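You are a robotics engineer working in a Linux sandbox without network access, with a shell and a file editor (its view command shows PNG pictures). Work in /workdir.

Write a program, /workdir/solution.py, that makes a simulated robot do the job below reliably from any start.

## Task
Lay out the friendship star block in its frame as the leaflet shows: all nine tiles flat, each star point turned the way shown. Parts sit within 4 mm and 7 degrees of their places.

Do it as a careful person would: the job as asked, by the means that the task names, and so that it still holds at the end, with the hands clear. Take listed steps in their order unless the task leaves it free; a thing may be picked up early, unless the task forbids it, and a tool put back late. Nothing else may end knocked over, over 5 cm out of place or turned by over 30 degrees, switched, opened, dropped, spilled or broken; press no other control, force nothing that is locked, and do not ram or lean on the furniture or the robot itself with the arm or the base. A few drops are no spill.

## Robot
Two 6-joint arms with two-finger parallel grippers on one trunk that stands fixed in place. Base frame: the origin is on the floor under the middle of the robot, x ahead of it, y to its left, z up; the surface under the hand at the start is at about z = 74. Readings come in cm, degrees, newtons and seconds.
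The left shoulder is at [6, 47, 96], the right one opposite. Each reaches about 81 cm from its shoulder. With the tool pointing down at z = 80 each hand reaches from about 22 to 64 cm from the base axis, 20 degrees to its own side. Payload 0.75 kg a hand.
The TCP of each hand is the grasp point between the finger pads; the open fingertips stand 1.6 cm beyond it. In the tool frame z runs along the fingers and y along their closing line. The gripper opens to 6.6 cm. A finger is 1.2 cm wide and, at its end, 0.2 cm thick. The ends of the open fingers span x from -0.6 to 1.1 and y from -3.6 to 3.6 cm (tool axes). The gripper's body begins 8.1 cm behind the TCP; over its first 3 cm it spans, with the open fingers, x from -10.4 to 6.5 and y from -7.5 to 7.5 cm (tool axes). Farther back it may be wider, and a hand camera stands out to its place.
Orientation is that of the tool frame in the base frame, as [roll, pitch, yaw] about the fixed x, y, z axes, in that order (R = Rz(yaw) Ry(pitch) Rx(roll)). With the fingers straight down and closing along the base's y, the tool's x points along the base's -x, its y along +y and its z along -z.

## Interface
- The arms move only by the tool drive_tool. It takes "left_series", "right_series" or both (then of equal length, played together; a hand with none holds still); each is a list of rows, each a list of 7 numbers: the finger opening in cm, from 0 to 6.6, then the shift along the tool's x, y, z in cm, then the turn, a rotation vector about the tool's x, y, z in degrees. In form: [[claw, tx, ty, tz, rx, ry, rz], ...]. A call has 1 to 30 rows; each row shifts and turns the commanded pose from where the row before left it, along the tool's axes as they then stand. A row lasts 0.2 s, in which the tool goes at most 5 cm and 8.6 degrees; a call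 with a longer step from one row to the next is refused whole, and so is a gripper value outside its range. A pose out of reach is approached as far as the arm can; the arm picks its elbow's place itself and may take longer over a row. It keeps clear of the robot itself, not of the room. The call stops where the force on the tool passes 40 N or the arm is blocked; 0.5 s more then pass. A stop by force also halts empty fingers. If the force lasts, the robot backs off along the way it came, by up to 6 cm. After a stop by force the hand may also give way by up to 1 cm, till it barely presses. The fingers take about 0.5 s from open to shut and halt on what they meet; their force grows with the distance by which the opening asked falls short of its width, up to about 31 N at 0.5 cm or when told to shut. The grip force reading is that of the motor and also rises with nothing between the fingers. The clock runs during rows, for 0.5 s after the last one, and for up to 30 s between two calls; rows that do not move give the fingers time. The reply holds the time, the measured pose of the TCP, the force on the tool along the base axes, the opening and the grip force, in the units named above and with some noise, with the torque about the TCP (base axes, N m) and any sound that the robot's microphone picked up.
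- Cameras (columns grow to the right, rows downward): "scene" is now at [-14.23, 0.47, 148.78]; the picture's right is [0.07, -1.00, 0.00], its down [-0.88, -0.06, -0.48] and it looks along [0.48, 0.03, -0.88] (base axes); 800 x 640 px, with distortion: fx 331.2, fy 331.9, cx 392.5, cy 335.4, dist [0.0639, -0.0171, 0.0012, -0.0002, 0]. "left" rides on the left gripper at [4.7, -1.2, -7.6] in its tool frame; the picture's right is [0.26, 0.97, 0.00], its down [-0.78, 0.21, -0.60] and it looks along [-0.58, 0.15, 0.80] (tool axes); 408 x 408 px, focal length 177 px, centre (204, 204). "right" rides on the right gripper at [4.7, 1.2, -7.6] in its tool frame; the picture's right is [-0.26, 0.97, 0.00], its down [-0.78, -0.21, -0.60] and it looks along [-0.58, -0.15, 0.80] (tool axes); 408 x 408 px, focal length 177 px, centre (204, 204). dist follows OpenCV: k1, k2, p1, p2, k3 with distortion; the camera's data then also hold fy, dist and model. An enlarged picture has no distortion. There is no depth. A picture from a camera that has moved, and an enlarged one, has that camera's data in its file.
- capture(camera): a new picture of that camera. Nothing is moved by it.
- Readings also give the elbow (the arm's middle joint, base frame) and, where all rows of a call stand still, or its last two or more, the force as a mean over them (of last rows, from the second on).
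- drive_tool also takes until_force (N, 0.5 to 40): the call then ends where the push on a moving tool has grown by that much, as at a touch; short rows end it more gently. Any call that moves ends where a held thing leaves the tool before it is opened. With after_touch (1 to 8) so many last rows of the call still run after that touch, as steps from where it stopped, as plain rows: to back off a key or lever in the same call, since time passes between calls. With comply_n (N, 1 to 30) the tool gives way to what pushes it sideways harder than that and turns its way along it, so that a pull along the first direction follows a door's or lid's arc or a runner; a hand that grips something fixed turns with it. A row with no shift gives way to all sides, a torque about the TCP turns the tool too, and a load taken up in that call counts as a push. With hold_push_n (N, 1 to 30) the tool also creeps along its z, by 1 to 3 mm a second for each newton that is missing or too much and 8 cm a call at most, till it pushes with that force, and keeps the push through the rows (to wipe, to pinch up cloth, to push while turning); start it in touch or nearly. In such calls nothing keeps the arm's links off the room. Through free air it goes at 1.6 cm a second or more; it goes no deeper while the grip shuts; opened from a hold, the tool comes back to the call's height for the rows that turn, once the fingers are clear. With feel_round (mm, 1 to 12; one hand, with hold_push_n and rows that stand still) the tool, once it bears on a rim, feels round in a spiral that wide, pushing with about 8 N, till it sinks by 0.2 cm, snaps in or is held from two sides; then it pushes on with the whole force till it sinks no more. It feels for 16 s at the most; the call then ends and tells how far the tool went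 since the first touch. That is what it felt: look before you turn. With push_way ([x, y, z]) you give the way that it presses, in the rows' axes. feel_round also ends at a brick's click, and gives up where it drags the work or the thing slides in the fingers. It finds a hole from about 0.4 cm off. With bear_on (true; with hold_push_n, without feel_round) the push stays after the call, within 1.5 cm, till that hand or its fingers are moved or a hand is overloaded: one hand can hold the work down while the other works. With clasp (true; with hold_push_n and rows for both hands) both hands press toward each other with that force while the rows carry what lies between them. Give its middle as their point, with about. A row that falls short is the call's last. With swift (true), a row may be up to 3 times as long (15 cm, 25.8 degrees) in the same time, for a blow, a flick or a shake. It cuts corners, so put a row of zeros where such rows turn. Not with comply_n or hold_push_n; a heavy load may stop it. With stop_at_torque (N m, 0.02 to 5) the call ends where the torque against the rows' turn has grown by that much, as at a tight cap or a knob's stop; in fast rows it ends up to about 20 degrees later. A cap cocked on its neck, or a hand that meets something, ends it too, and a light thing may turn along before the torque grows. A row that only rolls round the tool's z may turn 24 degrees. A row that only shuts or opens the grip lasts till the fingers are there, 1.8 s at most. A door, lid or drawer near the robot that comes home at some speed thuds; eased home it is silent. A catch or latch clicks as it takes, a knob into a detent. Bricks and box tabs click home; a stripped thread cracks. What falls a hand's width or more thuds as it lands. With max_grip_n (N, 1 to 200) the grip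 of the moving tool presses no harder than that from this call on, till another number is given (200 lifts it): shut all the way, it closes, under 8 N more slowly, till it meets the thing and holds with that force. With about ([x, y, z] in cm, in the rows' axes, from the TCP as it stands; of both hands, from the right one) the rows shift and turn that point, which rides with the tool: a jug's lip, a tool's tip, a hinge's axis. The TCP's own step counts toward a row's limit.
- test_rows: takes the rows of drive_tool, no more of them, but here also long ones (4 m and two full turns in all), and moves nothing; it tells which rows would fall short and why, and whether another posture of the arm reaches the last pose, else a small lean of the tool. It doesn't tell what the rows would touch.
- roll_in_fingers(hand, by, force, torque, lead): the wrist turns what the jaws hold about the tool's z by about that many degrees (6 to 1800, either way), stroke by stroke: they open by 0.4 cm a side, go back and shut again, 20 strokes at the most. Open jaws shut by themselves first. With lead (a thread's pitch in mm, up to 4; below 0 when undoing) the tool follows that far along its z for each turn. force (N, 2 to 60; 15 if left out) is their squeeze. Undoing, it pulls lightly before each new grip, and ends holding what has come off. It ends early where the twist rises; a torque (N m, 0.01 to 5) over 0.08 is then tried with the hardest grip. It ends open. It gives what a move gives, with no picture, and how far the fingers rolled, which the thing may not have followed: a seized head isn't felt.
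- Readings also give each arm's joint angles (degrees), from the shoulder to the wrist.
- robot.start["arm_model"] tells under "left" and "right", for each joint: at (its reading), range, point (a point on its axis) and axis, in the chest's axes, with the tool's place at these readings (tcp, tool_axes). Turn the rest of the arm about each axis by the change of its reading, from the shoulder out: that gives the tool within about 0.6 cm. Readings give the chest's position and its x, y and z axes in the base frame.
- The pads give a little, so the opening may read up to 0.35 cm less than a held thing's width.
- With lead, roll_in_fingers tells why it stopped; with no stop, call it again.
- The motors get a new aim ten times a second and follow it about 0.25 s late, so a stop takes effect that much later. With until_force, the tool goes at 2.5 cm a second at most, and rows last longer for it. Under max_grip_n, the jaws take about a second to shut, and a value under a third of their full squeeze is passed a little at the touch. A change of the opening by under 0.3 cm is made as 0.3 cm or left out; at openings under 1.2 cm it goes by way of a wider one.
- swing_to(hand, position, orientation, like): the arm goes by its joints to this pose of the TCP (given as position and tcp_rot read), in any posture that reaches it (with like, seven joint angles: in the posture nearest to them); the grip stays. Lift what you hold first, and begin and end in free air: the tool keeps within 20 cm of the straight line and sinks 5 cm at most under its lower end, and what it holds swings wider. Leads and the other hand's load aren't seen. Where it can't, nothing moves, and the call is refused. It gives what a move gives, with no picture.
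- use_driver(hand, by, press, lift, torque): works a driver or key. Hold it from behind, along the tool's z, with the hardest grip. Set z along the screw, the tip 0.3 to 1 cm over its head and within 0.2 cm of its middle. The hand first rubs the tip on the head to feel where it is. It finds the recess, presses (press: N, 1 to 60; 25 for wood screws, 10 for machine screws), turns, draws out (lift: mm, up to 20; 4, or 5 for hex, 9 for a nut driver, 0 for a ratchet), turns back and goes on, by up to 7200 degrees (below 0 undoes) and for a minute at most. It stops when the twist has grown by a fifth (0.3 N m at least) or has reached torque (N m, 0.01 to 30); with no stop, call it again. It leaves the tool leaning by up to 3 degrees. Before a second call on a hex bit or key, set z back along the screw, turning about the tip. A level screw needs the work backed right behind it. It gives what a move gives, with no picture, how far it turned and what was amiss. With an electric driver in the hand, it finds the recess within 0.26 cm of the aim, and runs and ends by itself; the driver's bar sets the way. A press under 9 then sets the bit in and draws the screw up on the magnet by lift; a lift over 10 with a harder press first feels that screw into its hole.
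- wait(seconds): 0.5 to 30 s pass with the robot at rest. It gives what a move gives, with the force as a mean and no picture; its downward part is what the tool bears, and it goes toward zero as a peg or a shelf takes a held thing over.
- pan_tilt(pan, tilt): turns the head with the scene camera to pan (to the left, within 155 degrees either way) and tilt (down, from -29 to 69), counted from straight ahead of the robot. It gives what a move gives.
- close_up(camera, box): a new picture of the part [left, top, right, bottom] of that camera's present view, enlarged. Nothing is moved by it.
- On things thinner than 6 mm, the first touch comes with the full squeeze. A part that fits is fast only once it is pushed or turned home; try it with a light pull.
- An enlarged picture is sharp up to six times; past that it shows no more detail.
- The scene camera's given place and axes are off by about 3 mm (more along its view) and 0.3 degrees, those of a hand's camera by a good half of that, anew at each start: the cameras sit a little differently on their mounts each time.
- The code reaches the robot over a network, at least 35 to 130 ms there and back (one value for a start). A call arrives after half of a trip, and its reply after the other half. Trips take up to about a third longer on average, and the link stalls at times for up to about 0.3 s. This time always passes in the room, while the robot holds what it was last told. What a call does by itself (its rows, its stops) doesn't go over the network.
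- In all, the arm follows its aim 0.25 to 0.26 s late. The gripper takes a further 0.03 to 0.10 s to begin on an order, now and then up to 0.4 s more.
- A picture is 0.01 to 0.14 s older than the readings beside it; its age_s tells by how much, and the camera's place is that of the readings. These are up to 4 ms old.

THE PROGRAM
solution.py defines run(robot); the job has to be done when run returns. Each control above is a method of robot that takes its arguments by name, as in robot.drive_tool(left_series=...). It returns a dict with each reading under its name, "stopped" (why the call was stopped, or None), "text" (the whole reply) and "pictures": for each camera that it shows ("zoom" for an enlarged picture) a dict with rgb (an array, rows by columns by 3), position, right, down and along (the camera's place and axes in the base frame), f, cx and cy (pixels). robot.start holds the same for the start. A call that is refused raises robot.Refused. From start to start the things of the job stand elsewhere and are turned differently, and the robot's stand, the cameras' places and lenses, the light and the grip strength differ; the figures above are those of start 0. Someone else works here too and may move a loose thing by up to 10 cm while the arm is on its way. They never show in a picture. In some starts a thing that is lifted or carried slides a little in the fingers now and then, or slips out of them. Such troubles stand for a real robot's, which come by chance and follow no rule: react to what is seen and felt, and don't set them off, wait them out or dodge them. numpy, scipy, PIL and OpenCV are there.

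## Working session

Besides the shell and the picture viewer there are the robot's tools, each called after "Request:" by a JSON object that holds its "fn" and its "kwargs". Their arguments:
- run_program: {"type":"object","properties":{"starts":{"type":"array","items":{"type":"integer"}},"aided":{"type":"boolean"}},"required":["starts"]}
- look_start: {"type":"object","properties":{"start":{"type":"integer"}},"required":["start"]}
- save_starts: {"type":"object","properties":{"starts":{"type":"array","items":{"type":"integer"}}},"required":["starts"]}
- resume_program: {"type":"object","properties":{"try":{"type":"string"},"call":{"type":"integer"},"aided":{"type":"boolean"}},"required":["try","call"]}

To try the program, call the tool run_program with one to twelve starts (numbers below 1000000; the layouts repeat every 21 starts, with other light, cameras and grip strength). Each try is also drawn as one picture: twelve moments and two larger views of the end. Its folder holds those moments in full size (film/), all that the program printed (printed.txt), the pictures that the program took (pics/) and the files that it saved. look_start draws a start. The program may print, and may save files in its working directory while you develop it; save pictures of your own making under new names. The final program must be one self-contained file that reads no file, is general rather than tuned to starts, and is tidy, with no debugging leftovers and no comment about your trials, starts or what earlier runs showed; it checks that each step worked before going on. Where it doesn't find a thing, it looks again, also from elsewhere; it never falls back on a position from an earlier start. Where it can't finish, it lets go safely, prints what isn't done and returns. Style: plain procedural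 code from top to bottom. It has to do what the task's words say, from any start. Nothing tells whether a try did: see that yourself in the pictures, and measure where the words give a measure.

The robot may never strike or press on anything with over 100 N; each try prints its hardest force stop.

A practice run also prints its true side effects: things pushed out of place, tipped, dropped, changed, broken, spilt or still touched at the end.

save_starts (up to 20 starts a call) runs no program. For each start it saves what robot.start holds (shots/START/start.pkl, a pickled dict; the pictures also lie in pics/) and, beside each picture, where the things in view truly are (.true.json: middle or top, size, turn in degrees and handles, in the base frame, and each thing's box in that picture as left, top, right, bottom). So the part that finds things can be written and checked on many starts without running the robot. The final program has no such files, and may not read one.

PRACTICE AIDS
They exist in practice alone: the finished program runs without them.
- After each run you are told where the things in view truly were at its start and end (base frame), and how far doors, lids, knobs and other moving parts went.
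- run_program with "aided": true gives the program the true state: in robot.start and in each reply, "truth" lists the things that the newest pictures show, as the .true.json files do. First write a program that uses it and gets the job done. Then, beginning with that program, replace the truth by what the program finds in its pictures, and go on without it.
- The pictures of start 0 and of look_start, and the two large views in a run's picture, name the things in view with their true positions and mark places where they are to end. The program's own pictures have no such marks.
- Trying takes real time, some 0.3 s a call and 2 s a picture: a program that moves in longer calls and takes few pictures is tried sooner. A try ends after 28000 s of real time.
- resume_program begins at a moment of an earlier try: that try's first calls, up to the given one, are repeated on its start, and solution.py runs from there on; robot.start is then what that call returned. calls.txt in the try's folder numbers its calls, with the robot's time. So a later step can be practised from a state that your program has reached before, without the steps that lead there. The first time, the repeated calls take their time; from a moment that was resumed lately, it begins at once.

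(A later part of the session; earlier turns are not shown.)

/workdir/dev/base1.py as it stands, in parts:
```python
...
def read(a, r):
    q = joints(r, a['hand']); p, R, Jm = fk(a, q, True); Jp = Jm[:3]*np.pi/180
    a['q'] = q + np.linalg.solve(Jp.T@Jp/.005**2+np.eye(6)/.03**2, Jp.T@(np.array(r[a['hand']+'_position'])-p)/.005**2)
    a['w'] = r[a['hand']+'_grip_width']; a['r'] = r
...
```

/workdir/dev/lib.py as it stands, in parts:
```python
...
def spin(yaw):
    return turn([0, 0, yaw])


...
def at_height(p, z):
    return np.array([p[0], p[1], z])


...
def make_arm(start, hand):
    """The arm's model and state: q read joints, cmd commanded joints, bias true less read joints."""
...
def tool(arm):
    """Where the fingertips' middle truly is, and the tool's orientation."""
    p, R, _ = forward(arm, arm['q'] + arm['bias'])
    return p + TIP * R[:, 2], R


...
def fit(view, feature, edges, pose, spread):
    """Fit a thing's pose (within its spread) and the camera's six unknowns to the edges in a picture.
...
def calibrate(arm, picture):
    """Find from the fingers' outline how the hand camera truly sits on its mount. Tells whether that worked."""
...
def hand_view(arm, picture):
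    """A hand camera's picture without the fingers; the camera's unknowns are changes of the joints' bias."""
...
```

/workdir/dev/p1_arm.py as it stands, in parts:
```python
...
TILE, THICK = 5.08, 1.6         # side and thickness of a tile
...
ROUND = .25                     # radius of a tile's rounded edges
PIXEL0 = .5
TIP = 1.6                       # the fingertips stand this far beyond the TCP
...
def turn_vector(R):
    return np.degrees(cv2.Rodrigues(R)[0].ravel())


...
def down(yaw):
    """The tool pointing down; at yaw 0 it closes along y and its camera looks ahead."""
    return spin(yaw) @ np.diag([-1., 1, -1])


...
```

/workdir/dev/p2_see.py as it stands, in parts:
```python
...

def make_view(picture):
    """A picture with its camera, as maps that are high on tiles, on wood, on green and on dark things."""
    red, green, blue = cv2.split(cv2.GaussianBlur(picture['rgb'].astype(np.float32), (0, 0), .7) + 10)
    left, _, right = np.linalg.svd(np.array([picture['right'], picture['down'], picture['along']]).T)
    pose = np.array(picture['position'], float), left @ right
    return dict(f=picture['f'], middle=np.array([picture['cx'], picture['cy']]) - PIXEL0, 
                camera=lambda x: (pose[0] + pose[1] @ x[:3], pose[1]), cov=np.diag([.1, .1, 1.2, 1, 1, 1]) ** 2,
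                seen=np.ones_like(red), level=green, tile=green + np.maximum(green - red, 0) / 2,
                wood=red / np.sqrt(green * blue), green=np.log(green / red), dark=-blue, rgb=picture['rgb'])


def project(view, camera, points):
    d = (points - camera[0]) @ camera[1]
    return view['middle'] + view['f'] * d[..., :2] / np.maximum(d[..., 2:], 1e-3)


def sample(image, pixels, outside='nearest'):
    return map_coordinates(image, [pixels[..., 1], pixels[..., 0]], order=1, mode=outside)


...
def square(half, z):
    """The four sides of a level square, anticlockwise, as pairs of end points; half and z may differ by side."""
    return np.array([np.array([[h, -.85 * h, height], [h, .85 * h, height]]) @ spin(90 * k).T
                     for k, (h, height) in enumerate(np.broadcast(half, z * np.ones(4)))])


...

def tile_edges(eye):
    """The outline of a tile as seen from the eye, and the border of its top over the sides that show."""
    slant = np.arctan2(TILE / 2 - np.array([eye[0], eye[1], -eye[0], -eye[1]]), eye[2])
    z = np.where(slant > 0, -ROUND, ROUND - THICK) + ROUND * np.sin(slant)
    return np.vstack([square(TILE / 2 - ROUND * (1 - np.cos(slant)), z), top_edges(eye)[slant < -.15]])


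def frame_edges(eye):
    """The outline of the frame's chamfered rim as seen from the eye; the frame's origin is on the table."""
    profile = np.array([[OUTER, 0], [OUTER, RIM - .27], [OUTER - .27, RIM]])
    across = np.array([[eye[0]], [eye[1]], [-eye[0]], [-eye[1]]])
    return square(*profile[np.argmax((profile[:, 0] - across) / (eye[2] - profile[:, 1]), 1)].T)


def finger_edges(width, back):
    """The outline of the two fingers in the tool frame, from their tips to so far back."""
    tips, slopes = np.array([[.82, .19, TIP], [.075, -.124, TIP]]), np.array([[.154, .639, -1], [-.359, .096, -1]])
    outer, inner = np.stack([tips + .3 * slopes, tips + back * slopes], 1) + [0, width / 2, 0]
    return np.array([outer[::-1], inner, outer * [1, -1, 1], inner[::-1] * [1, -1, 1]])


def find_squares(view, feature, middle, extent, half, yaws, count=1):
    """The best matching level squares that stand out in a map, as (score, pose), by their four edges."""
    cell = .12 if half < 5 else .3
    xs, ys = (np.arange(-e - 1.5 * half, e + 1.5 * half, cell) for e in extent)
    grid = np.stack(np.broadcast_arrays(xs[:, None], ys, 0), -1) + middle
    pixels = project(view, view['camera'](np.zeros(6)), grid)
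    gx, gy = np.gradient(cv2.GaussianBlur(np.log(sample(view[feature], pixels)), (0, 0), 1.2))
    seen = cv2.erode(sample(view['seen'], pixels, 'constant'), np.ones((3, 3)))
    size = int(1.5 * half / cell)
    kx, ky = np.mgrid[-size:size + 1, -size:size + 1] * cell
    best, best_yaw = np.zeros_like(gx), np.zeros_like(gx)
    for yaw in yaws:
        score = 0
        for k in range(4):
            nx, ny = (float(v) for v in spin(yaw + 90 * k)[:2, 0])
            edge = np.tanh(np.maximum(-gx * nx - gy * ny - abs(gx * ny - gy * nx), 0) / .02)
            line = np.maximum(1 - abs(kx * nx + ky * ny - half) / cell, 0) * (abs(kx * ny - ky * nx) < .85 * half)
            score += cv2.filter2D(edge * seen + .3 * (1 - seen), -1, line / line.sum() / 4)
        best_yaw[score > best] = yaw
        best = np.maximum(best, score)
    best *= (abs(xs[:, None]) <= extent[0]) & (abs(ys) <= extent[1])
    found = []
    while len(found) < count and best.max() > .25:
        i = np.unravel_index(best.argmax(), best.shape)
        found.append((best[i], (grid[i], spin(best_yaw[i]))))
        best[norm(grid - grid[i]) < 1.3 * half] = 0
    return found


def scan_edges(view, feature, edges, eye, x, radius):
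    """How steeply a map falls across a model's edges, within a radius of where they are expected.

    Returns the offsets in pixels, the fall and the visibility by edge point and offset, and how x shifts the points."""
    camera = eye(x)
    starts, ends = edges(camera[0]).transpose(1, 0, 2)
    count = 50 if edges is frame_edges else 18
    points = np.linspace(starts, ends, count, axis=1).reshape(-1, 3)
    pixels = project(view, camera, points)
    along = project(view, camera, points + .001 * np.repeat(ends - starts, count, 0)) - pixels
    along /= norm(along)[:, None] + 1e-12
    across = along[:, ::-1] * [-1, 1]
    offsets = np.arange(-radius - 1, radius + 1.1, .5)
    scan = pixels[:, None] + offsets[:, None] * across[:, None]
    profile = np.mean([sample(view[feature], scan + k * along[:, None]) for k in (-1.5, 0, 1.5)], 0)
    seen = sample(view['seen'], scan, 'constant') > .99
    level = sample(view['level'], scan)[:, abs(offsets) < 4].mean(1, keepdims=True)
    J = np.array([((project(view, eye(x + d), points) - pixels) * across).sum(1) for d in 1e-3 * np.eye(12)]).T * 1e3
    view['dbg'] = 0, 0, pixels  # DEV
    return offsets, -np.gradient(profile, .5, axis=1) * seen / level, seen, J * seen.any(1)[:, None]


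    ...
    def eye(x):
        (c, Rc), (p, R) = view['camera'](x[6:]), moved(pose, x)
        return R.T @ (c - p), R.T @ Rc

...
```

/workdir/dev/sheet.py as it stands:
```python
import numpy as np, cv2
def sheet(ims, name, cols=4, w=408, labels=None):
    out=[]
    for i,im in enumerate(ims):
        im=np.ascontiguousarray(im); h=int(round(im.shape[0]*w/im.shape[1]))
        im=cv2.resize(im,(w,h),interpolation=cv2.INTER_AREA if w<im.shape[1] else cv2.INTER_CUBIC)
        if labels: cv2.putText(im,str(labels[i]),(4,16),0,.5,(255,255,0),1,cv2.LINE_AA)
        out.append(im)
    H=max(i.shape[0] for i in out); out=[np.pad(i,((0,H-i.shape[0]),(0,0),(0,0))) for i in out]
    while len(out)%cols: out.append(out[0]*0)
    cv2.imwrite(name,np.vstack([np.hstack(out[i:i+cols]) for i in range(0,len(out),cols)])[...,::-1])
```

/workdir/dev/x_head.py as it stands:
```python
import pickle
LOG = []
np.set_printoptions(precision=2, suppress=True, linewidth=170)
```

Request:
{"fn": "run_program", "kwargs": {"starts": [1,3,8,9], "aided": true}}

```text
start 1: the program ran to its end; ended at 61 s after 61 calls; force stops 0; side effects: none; picture: runs/010_start1/film.png
truly, at the start (base frame, cm): block frame middle [45.8, -5.2, 74.8], turned 78.0 degrees; corner tile middle [65.2, 10.9, 74.8], turned -113.0 degrees; star point tile middle [46.1, -28.6, 74.8], turned 47.0 degrees; corner tile middle [41.3, -37.5, 74.8], turned 74.0 degrees; star point tile middle [70.5, 23.9, 74.8], turned -18.0 degrees; centre tile middle [62.6, -14.3, 74.8], turned 88.0 degrees; star point tile middle [58.0, -29.3, 74.8], turned -106.0 degrees; corner tile middle [60.3, -37.0, 74.8], turned -99.0 degrees; star point tile middle [61.3, 23.1, 74.8], turned 89.0 degrees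; corner tile middle [39.3, 28.0, 74.8], turned 97.0 degrees
truly, at the end (base frame, cm): block frame middle [45.8, -5.2, 74.8], turned 78.0 degrees; corner tile middle [65.2, 10.9, 74.8], turned -113.0 degrees; star point tile middle [46.1, -28.6, 74.8], turned 47.0 degrees; corner tile middle [41.5, -37.3, 74.8], turned 73.0 degrees; star point tile middle [70.5, 23.9, 74.8], turned -18.0 degrees; centre tile middle [62.6, -14.3, 74.8], turned 88.0 degrees; star point tile middle [58.0, -29.3, 74.8], turned -106.0 degrees; corner tile middle [60.3, -37.0, 74.8], turned -99.0 degrees; star point tile middle [61.3, 23.1, 74.8], turned 89.0 degrees; corner tile middle [39.4, 27.9, 74.8], turned 96.0 degrees
calibrated left [ 4.66 -1.32 -7.56] [0.17 0.5  0.33 0.67] [-0.38  0.04 -0.06 -0.04] 6.59
calibrated right [ 4.67  1.41 -7.15] [0.94 1.   1.   1.  ] [ 0.14 -0.02 -0.06  0.01] 6.59

start 3: the program ran to its end; ended at 62 s after 61 calls; force stops 0; side effects: none; picture: runs/010_start3/film.png
truly, at the start (base frame, cm): block frame middle [47.8, -4.5, 74.8], turned -89.0 degrees; corner tile middle [49.0, 14.6, 74.8], turned 80.0 degrees; star point tile middle [37.3, -25.0, 74.8], turned -168.0 degrees; corner tile middle [34.3, -36.0, 74.8], turned -66.0 degrees; star point tile middle [55.5, 23.1, 74.8], turned -4.0 degrees; centre tile middle [28.7, 25.3, 74.8], turned 99.0 degrees; star point tile middle [52.9, -34.0, 74.8], turned -1.0 degrees; corner tile middle [60.7, -28.0, 74.8], turned 48.0 degrees; star point tile middle [39.4, 21.6, 74.8], turned 0.0 degrees; corner tile middle [65.1, 27.9, 74.8], turned -19.0 degrees
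truly, at the end (base frame, cm): block frame middle [47.8, -4.5, 74.8], turned -89.0 degrees; corner tile middle [49.0, 14.6, 74.8], turned 80.0 degrees; star point tile middle [37.3, -25.0, 74.8], turned -168.0 degrees; corner tile middle [34.1, -35.8, 74.8], turned -65.0 degrees; star point tile middle [55.5, 23.1, 74.8], turned -4.0 degrees; centre tile middle [28.6, 25.3, 74.8], turned 98.0 degrees; star point tile middle [52.9, -34.0, 74.8], turned -1.0 degrees; corner tile middle [60.7, -28.0, 74.8], turned 48.0 degrees; star point tile middle [39.4, 21.6, 74.8], turned 0.0 degrees; corner tile middle [65.1, 27.9, 74.8], turned -19.0 degrees
calibrated left [ 4.77 -1.18 -7.49] [1.   1.   0.83 1.  ] [-0.14 -0.04  0.48  0.02] 6.6
calibrated right [ 4.88  1.25 -7.54] [0.61 1.   1.   1.  ] [ 0.67  0.04 -0.16 -0.05] 6.6

start 8: the program ran to its end; ended at 60 s after 61 calls; force stops 0; side effects: none; picture: runs/010_start8/film.png
truly, at the start (base frame, cm): block frame middle [40.9, -6.8, 74.8], turned -12.0 degrees; corner tile middle [62.7, 24.7, 74.8], turned 117.0 degrees; star point tile middle [66.3, -39.5, 74.8], turned -89.0 degrees; corner tile middle [55.5, -34.4, 74.8], turned 167.0 degrees; star point tile middle [27.1, 9.8, 74.8], turned 89.0 degrees; centre tile middle [42.2, 12.4, 74.8], turned -91.0 degrees; star point tile middle [27.0, -29.7, 74.8], turned 103.0 degrees; corner tile middle [58.5, -23.0, 74.8], turned 80.0 degrees; star point tile middle [49.1, 23.0, 74.8], turned 12.0 degrees; corner tile middle [59.9, 9.6, 74.8], turned -26.0 degrees; star block leaflet middle [80.7, -9.4, 87.3], turned -88.0 degrees
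truly, at the end (base frame, cm): block frame middle [40.9, -6.8, 74.8], turned -12.0 degrees; corner tile middle [62.7, 24.7, 74.8], turned 117.0 degrees; star point tile middle [66.3, -39.5, 74.8], turned -89.0 degrees; corner tile middle [55.5, -34.4, 74.8], turned 167.0 degrees; star point tile middle [27.3, 9.6, 74.8], turned 88.0 degrees; centre tile middle [42.2, 12.4, 74.8], turned -91.0 degrees; star point tile middle [27.0, -29.4, 74.8], turned 102.0 degrees; corner tile middle [58.5, -23.0, 74.8], turned 80.0 degrees; star point tile middle [49.1, 23.0, 74.8], turned 12.0 degrees; corner tile middle [59.9, 9.6, 74.8], turned -26.0 degrees
calibrated left [ 4.76 -1.3  -7.6 ] [1.   1.   0.89 1.  ] [-0.13 -0.04  0.29  0.02] 6.6
calibrated right [ 4.53  1.19 -7.4 ] [1. 1. 1. 1.] [ 0.16  0.05 -0.11 -0.02] 6.6

start 9: the program ran to its end; ended at 58 s after 61 calls; force stops 0; side effects: none; picture: runs/010_start9/film.png
truly, at the start (base frame, cm): block frame middle [43.3, -1.6, 74.8], turned -178.0 degrees; corner tile middle [53.1, 25.2, 74.8], turned 78.0 degrees; star point tile middle [33.1, -20.8, 74.8], turned -157.0 degrees; corner tile middle [67.1, -29.1, 74.8], turned 180.0 degrees; star point tile middle [70.5, 23.0, 74.8], turned -56.0 degrees; centre tile middle [60.1, 10.3, 74.8], turned -109.0 degrees; star point tile middle [44.2, -34.3, 74.8], turned 91.0 degrees; corner tile middle [58.2, -18.7, 74.8], turned -152.0 degrees; star point tile middle [36.6, 19.1, 74.8], turned -109.0 degrees; corner tile middle [61.7, -1.0, 74.8], turned -139.0 degrees
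truly, at the end (base frame, cm): block frame middle [43.3, -1.6, 74.8], turned -178.0 degrees; corner tile middle [53.1, 25.2, 74.8], turned 78.0 degrees; star point tile middle [32.9, -20.6, 74.8], turned -156.0 degrees; corner tile middle [67.1, -29.1, 74.8], turned 180.0 degrees; star point tile middle [70.5, 23.0, 74.8], turned -56.0 degrees; centre tile middle [60.1, 10.3, 74.8], turned -109.0 degrees; star point tile middle [44.2, -34.3, 74.8], turned 91.0 degrees; corner tile middle [58.2, -18.7, 74.8], turned -152.0 degrees; star point tile middle [36.7, 19.1, 74.8], turned -109.0 degrees; corner tile middle [61.7, -1.0, 74.8], turned -139.0 degrees
calibrated left [ 4.65 -1.42 -7.41] [1.   1.   0.89 1.  ] [-0.14 -0.01  0.29  0.05] 6.59
calibrated right [ 4.65  1.2  -7.32] [1.   1.   0.94 1.  ] [ 0.05  0.06 -0.02 -0.  ] 6.59
```

```bash
cd /workdir && cat > dev/t9.py <<'E'
import sys,time; sys.path.insert(0,'dev')
from lib import *
import lib, builtins
from sheet import sheet
out=[]
for s in (1,3,8,9):
    L=pickle.load(open(f'runs/010_start{s}/log.pkl','rb')); st=L[0][1]; T=[e[1] for e in L if e[0]=='truth'][0]
    lib.print=lambda *a:None
    A={h:make_arm(st,h) for h in('left','right')}
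    for h,a in A.items():
        t=[e[2] for e in L if e[0]=='tile' and e[1]==h][0]; line='';Z={}; cal=[]
        for e in L:
            if e[0]!='pic' or e[2]!=h: continue
            tag,_,a['q'],a['width'],p=e[1:]; a['opening']=0; a['bias']=np.zeros(6); Z[tag]=tool(a)[0][2]
            if tag=='heldzoom': out.append(p['rgb'])
            if tag in('tile','frame'):
                b=dict(a); ok=calibrate(b,p); 
                if ok: cal.append(b['mount'][0])
            if tag in('tile','around','gripped','frame','floor'):
                a['cov']=np.diag([.5,.7,.7,1.5,1.5,1.5])**2; v=hand_view(a,p)
                if tag in('frame','floor'):
                    f=[t for t in T if 'frame' in t['name']][0]
                    pose,x,cov,sh=fit(v,'dark',frame_edges,(at_height(f['centre'],74.),spin(f['yaw'])),[.5,.5,.01,.01,.01,2])
                else: pose,x,cov,sh=fit(v,'tile',tile_edges,(at_height(t['centre'],75.6),spin(t['yaw'])),[.5,.5,.01,.01,.01,2])
                a['bias']=x; line+=' %s %.2f(%.1f)'%(tag[:2],tool(a)[0][2]-Z[tag],sh.mean())
        print(s,h,t['name'][:6],'contact dz %.2f'%(74-Z['touch']),'floor dz %.2f'%(74.8-Z.get('floor',74.8)),'depth %.2f %.2f'%(1.6-Z['pressed']+Z['touch'],1.6-Z['gripped']+Z['touch']),line)
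        print('      mount',a['mount'][0],len(cal),np.mean(cal,0),np.std(cal,0))
sheet(out,'tmp/a.png',4,390)
E
python dev/t9.py
```

```text
1 left corner contact dz -0.00 floor dz 0.00 depth 0.62 0.59  ti 0.64(1.0) ti 0.65(0.8) ti 0.19(0.8) ti 0.07(0.8) ar 0.08(0.8) gr 0.04(0.8)
      mount [ 4.66 -1.32 -7.56] 2 [ 4.8  -1.38 -7.51] [0.01 0.01 0.  ]
1 right corner contact dz -0.05 floor dz 0.12 depth 0.77 0.74  ti 0.52(1.0) ti 0.43(0.8) ti 0.27(0.6) ti 0.22(0.9) ar 0.22(0.8) gr 0.21(0.7) fr 0.53(1.0) fr 0.47(1.0) fr 0.45(1.0) fr 0.46(0.7) fl 0.44(0.7)
      mount [ 4.67  1.41 -7.15] 5 [ 4.67  1.42 -7.15] [0.01 0.01 0.02]
3 left centre contact dz -0.21 floor dz 0.00 depth 0.85 0.79  ti 0.47(0.9) ti 0.67(0.8) ti 0.15(0.8) ti 0.14(0.7) ar 0.33(0.6) gr 0.06(0.7)
      mount [ 4.77 -1.18 -7.49] 4 [ 4.8  -1.19 -7.48] [0.   0.01 0.  ]
3 right corner contact dz -0.06 floor dz -0.01 depth 0.72 0.64  ti 0.43(0.8) ti 0.32(0.7) ti 0.15(0.6) ti 0.12(0.6) ar 0.13(0.6) gr 0.85(0.5) fr 0.25(1.0) fr 0.11(1.0) fr 0.23(1.0) fr 0.39(0.7) fl 0.21(0.8)
      mount [ 4.88  1.25 -7.54] 4 [ 4.88  1.26 -7.54] [0.01 0.01 0.03]
8 left star p contact dz -0.25 floor dz 0.00 depth 0.84 0.85  ti 0.26(0.8) ti 0.21(0.7) ti -0.04(0.5) ti -0.03(0.5) ar 0.41(0.4) gr 1.49(0.4)
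      mount [ 4.76 -1.3  -7.6 ] 4 [ 4.77 -1.32 -7.6 ] [0.   0.   0.01]
8 right star p contact dz -0.14 floor dz -0.22 depth 0.87 0.73  ti 0.09(0.8) ti -0.02(0.8) ti 0.01(0.6) ti 0.05(0.6) ar 0.04(0.5) gr 0.46(0.5) fr 0.01(1.0) fr -0.00(1.0) fr -0.01(1.0) fr -0.01(0.7) fl -0.05(0.8)
      mount [ 4.53  1.19 -7.4 ] 6 [ 4.52  1.2  -7.38] [0.   0.01 0.01]
9 left star p contact dz -0.04 floor dz 0.00 depth 0.74 0.72  ti 0.65(1.0) ti 0.53(0.9) ti 0.24(0.7) ti 0.17(0.7) ar 0.17(0.5) gr 1.46(0.4)
      mount [ 4.65 -1.42 -7.41] 4 [ 4.65 -1.42 -7.41] [0. 0. 0.]
9 right star p contact dz -0.23 floor dz -0.25 depth 0.99 0.97  ti 0.42(0.8) ti 0.13(0.8) ti 0.13(0.8) ti 0.07(0.7) ar 0.06(0.6) gr 0.06(0.6) fr -0.04(1.0) fr -0.03(1.0) fr -0.05(1.0) fr -0.05(0.8) fl -0.07(0.8)
      mount [ 4.65  1.2  -7.32] 6 [ 4.65  1.21 -7.33] [0.   0.01 0.01]
```

View /workdir/tmp/a.png

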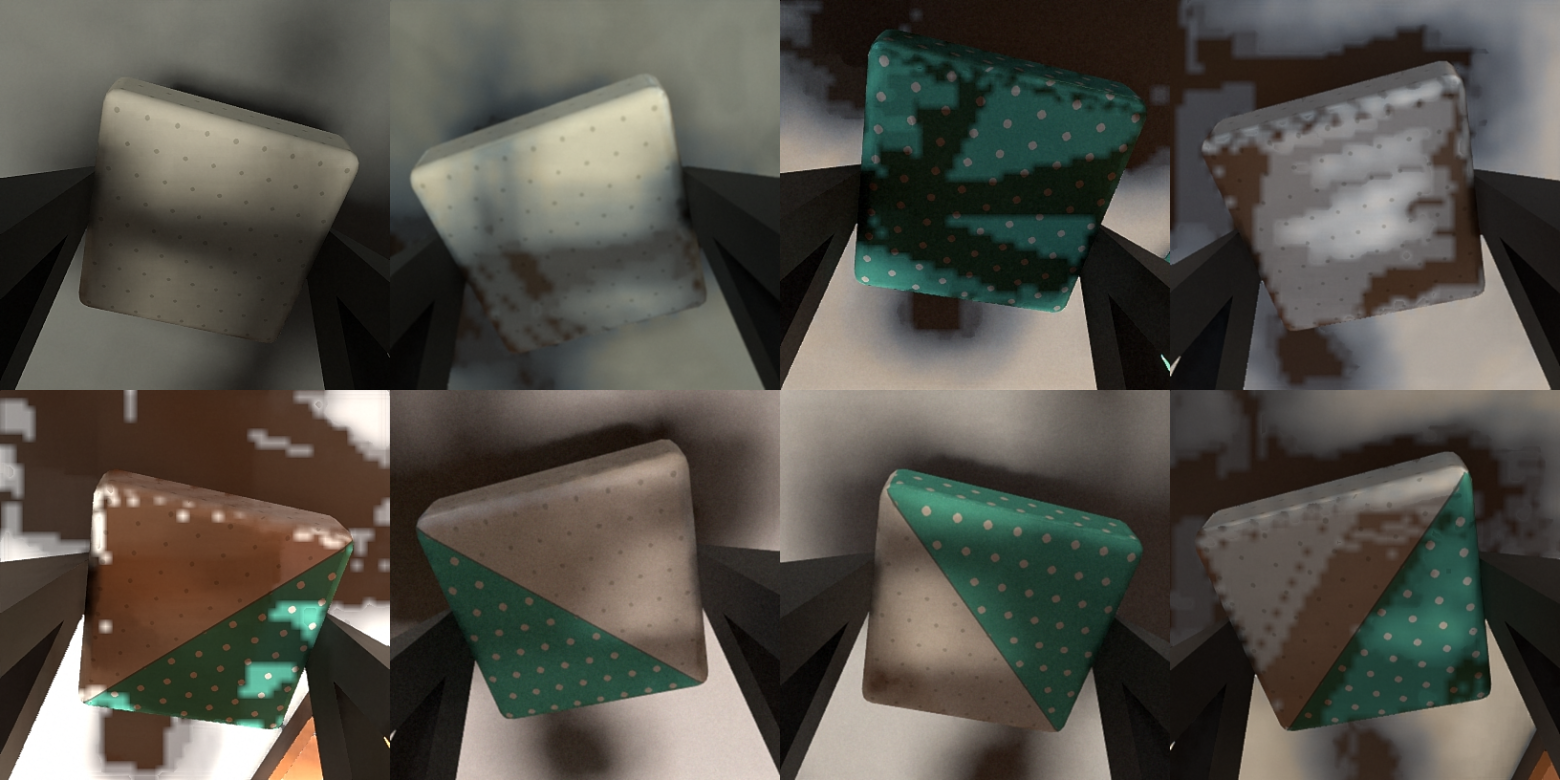

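```bash
cd /workdir && python - <<'E'
s=open('/workdir/dev/p2_see.py').read()
old=s[s.index("def make_view"):s.index("def project")]
new='''def make_view(picture):
    """A picture with its camera, which has six unknowns, and with maps that fall at the edges of things."""
    red, green, blue = cv2.split(cv2.GaussianBlur(picture['rgb'].astype(np.float32), (0, 0), .7) + 10)
    left, _, right = np.linalg.svd(np.array([picture['right'], picture['down'], picture['along']]).T)
    c, R = np.array(picture['position'], float), left @ right
    return dict(f=picture['f'], middle=np.array([picture['cx'], picture['cy']]) - PIXEL0, seen=np.ones_like(red),
                camera=lambda x: (c + R @ x[:3], R), cov=np.diag([.1, .1, 1.2, 1, 1, 1]) ** 2,
                rgb=picture['rgb'],  # DEV
                level=green, green=np.log(green / red), wood=[red / np.sqrt(green * blue)], dark=[-blue],
                lit=[green + np.maximum(green - red, 0) / 2], shaded=[green, -.7 * green, green - red])


'''
s=s.replace(old,new)
s=s.replace("np.log(sample(view[feature], pixels))","np.log(sample(view[feature][0], pixels))")
s=s.replace("    profile = np.mean([sample(view[feature], scan + k * along[:, None]) for k in (-1.5, 0, 1.5)], 0)\n","    profiles = np.mean([[sample(m, scan + k * along[:, None]) for m in view[feature]] for k in (-1.5, 0, 1.5)], 0)\n")
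s=s.replace("-np.gradient(profile, .5, axis=1) * seen","np.max(-np.gradient(profiles, .5, axis=2), 0) * seen")
old=s[s.index("def tile_edges("):s.index("def frame_edges")]
new='''def tile_edges(eye):
    """A tile's edges from near by: round its top, and along the foot of the sides that show."""
    slant = np.arctan2(TILE / 2 - np.array([eye[0], eye[1], -eye[0], -eye[1]]), eye[2])
    top = np.where(slant > 0, slant, CREASE)
    foot = square(TILE / 2 - ROUND * (1 - np.cos(slant)), ROUND * (1 + np.sin(slant)) - THICK)
    return np.vstack([square(TILE / 2 - ROUND * (1 - np.cos(top)), ROUND * (np.sin(top) - 1)), foot[slant < -.16]])


CREASE = .6


'''
s=s.replace(old,new)
s=s.replace("np.array([[.82, .19, TIP], [.075, -.124, TIP]])","np.array([[.82, .19, 1.45], [.075, -.124, 1.45]])")
open('/workdir/dev/p2_see.py','w').write(s)
s=open('/workdir/dev/t9.py').read()
s=s.replace("fit(v,'tile'","fit(v,'shaded'").replace("        print('      mount'","        if 0:print('      mount'").replace("[.5,.7,.7,1.5,1.5,1.5]","[.3,.3,.3,1.,1.,1.]")
s=s.replace("            if tag in('tile','frame'):","""            if tag in('held','heldzoom','pressed'):
                v=hand_view(a,p); v['camera']=lambda x:a['mount']
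                pose,x,cov,sh=fit(v,'shaded',tile_edges,(np.array([0,0,.9]),down(0)),[.3,.05,.3,.5,2,.5])
                held+='  %.2f x%.2f p%.1f %s'%(1.6-pose[0][2],pose[0][0],turn_vector(pose[1]@down(0))[1],np.array(v['miss']).round(1))
            if tag in('tile','frame') and 0:""").replace("line='';","line='';held='';").replace("        if 0:print('      mount'","        print('     held',held)\n        if 0:print('      mount'")
s=s.replace("sheet(out","0 and sheet(out")
open('/workdir/dev/t9.py','w').write(s)
E
cat dev/p1_arm.py dev/x_head.py dev/p2_see.py > dev/lib.py; time python dev/t9.py
```

```text
1 left corner contact dz -0.00 floor dz 0.00 depth 0.62 0.59  ti 0.24(1.0) ti 0.20(1.0) ti 0.11(1.0) ti 0.10(1.0) ar 0.10(1.0) gr 0.07(0.9)
     held   0.42 x-0.11 p-2.6 [-0.  -0.3 -0.1  1.1  0.1]  0.38 x-0.11 p-3.7 [-0.1  1.  -0.   0.2  0. ]  0.49 x-0.09 p-1.2 [ 0.1 -0.2 -0.1  0.2  0.4]
1 right corner contact dz -0.05 floor dz 0.12 depth 0.77 0.74  ti 0.07(1.0) ti 0.13(1.0) ti 0.08(1.0) ti 0.09(0.9) ar 0.09(0.9) gr 0.09(0.8) fr 0.38(1.0) fr 0.33(1.0) fr 0.31(1.0) fr 0.31(0.7) fl 0.29(0.7)
     held   0.49 x-0.08 p-0.3 [-0.2  nan -0.3  0.6  0.3]  0.34 x-0.11 p-1.3 [ 0.1  1.8 -0.6  0.3  0.4]  0.46 x-0.13 p-1.3 [-0.1  1.3 -0.7  0.9  0.1]
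3 left centre contact dz -0.21 floor dz 0.00 depth 0.85 0.79  ti 0.04(0.9) ti 0.06(0.9) ti -0.02(0.8) ti -0.05(1.0) ar -0.06(0.9) gr -0.05(0.8)
     held   0.31 x0.56 p0.3 [ 0.4 -0.3 -0.   0.5  0.6]  0.23 x0.51 p0.9 [ 0.2 -0.2 -0.1  0.3 -0. ]  0.61 x0.65 p2.6 [ 0.7  0.  -0.  -0.1 -0.6]
3 right corner contact dz -0.06 floor dz -0.01 depth 0.72 0.64  ti 0.04(0.9) ti 0.00(0.9) ti -0.02(0.9) ti -0.01(1.0) ar 0.03(0.9) gr 0.08(0.8) fr 0.11(1.0) fr -0.03(1.0) fr 0.09(1.0) fr 0.09(0.8) fl 0.07(0.8)
     held   0.54 x0.35 p-0.1 [ 0.1 -0.1 -0.2 -0.4  0.1]  0.49 x0.35 p-1.3 [ 0.  -0.1 -0.  -0.1  0. ]  0.57 x0.36 p-0.0 [ 0.  -0.1 -0.2 -1.3 -0. ]
8 left star p contact dz -0.25 floor dz 0.00 depth 0.84 0.85  ti -0.04(0.8) ti -0.15(0.6) ti -0.03(0.8) ti -0.15(0.9) ar -0.16(0.8) gr 0.02(0.5)
     held   0.77 x0.02 p-1.2 [-0.4 -0.2 -0.7 -0.1  0.2]  0.60 x-0.06 p-1.3 [ 0.1  0.1 -0.1  1.2  0. ]  0.82 x0.06 p-2.5 [ 0.2 -0.2 -0.3  0.8  0.3]
8 right star p contact dz -0.14 floor dz -0.22 depth 0.87 0.73  ti 0.02(1.0) ti -0.06(1.0) ti -0.09(0.9) ti -0.07(0.9) ar -0.08(0.9) gr -0.08(0.9) fr -0.13(1.0) fr -0.14(1.0) fr -0.15(1.0) fr -0.13(0.8) fl -0.17(0.8)
     held   0.68 x0.25 p0.5 [ 0.1 -0.  -0.1 -0.3  0.1]  0.66 x0.23 p0.3 [ 0.1  0.1 -0.1 -1.   0. ]  0.75 x0.25 p0.1 [ 0.  -0.  -0.2 -1.6  0. ]
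9 left star p contact dz -0.04 floor dz 0.00 depth 0.74 0.72  ti 0.18(1.0) ti 0.19(1.0) ti 0.11(0.9) ti 0.03(1.0) ar 0.05(0.8) gr 0.09(0.8)
     held   0.65 x-0.05 p-1.0 [ 0.2 -0.5 -0.1  0.2  0.5]  0.52 x-0.08 p-2.8 [-0.  -0.1  0.   0.1  0. ]  0.66 x-0.05 p-0.5 [ 0.1 -0.6 -0.7  0.   0.6]
9 right star p contact dz -0.23 floor dz -0.25 depth 0.99 0.97  ti 0.01(1.0) ti -0.03(1.0) ti -0.09(1.0) ti -0.10(1.0) ar -0.13(0.9) gr -0.13(1.0) fr -0.19(1.0) fr -0.18(1.0) fr -0.20(1.0) fr -0.17(0.8) fl -0.20(0.8)
     held   0.80 x0.22 p-2.1 [-0.   0.1 -0.2 -1.2  0.1]  0.78 x0.21 p-2.4 [ 0.   0.  -0.  -0.1  0. ]  0.88 x0.20 p-0.6 [ 0.   0.  -0.1 -0.6  0.1]
real	0m5.114s
user	0m9.736s
sys	0m0.178s
```

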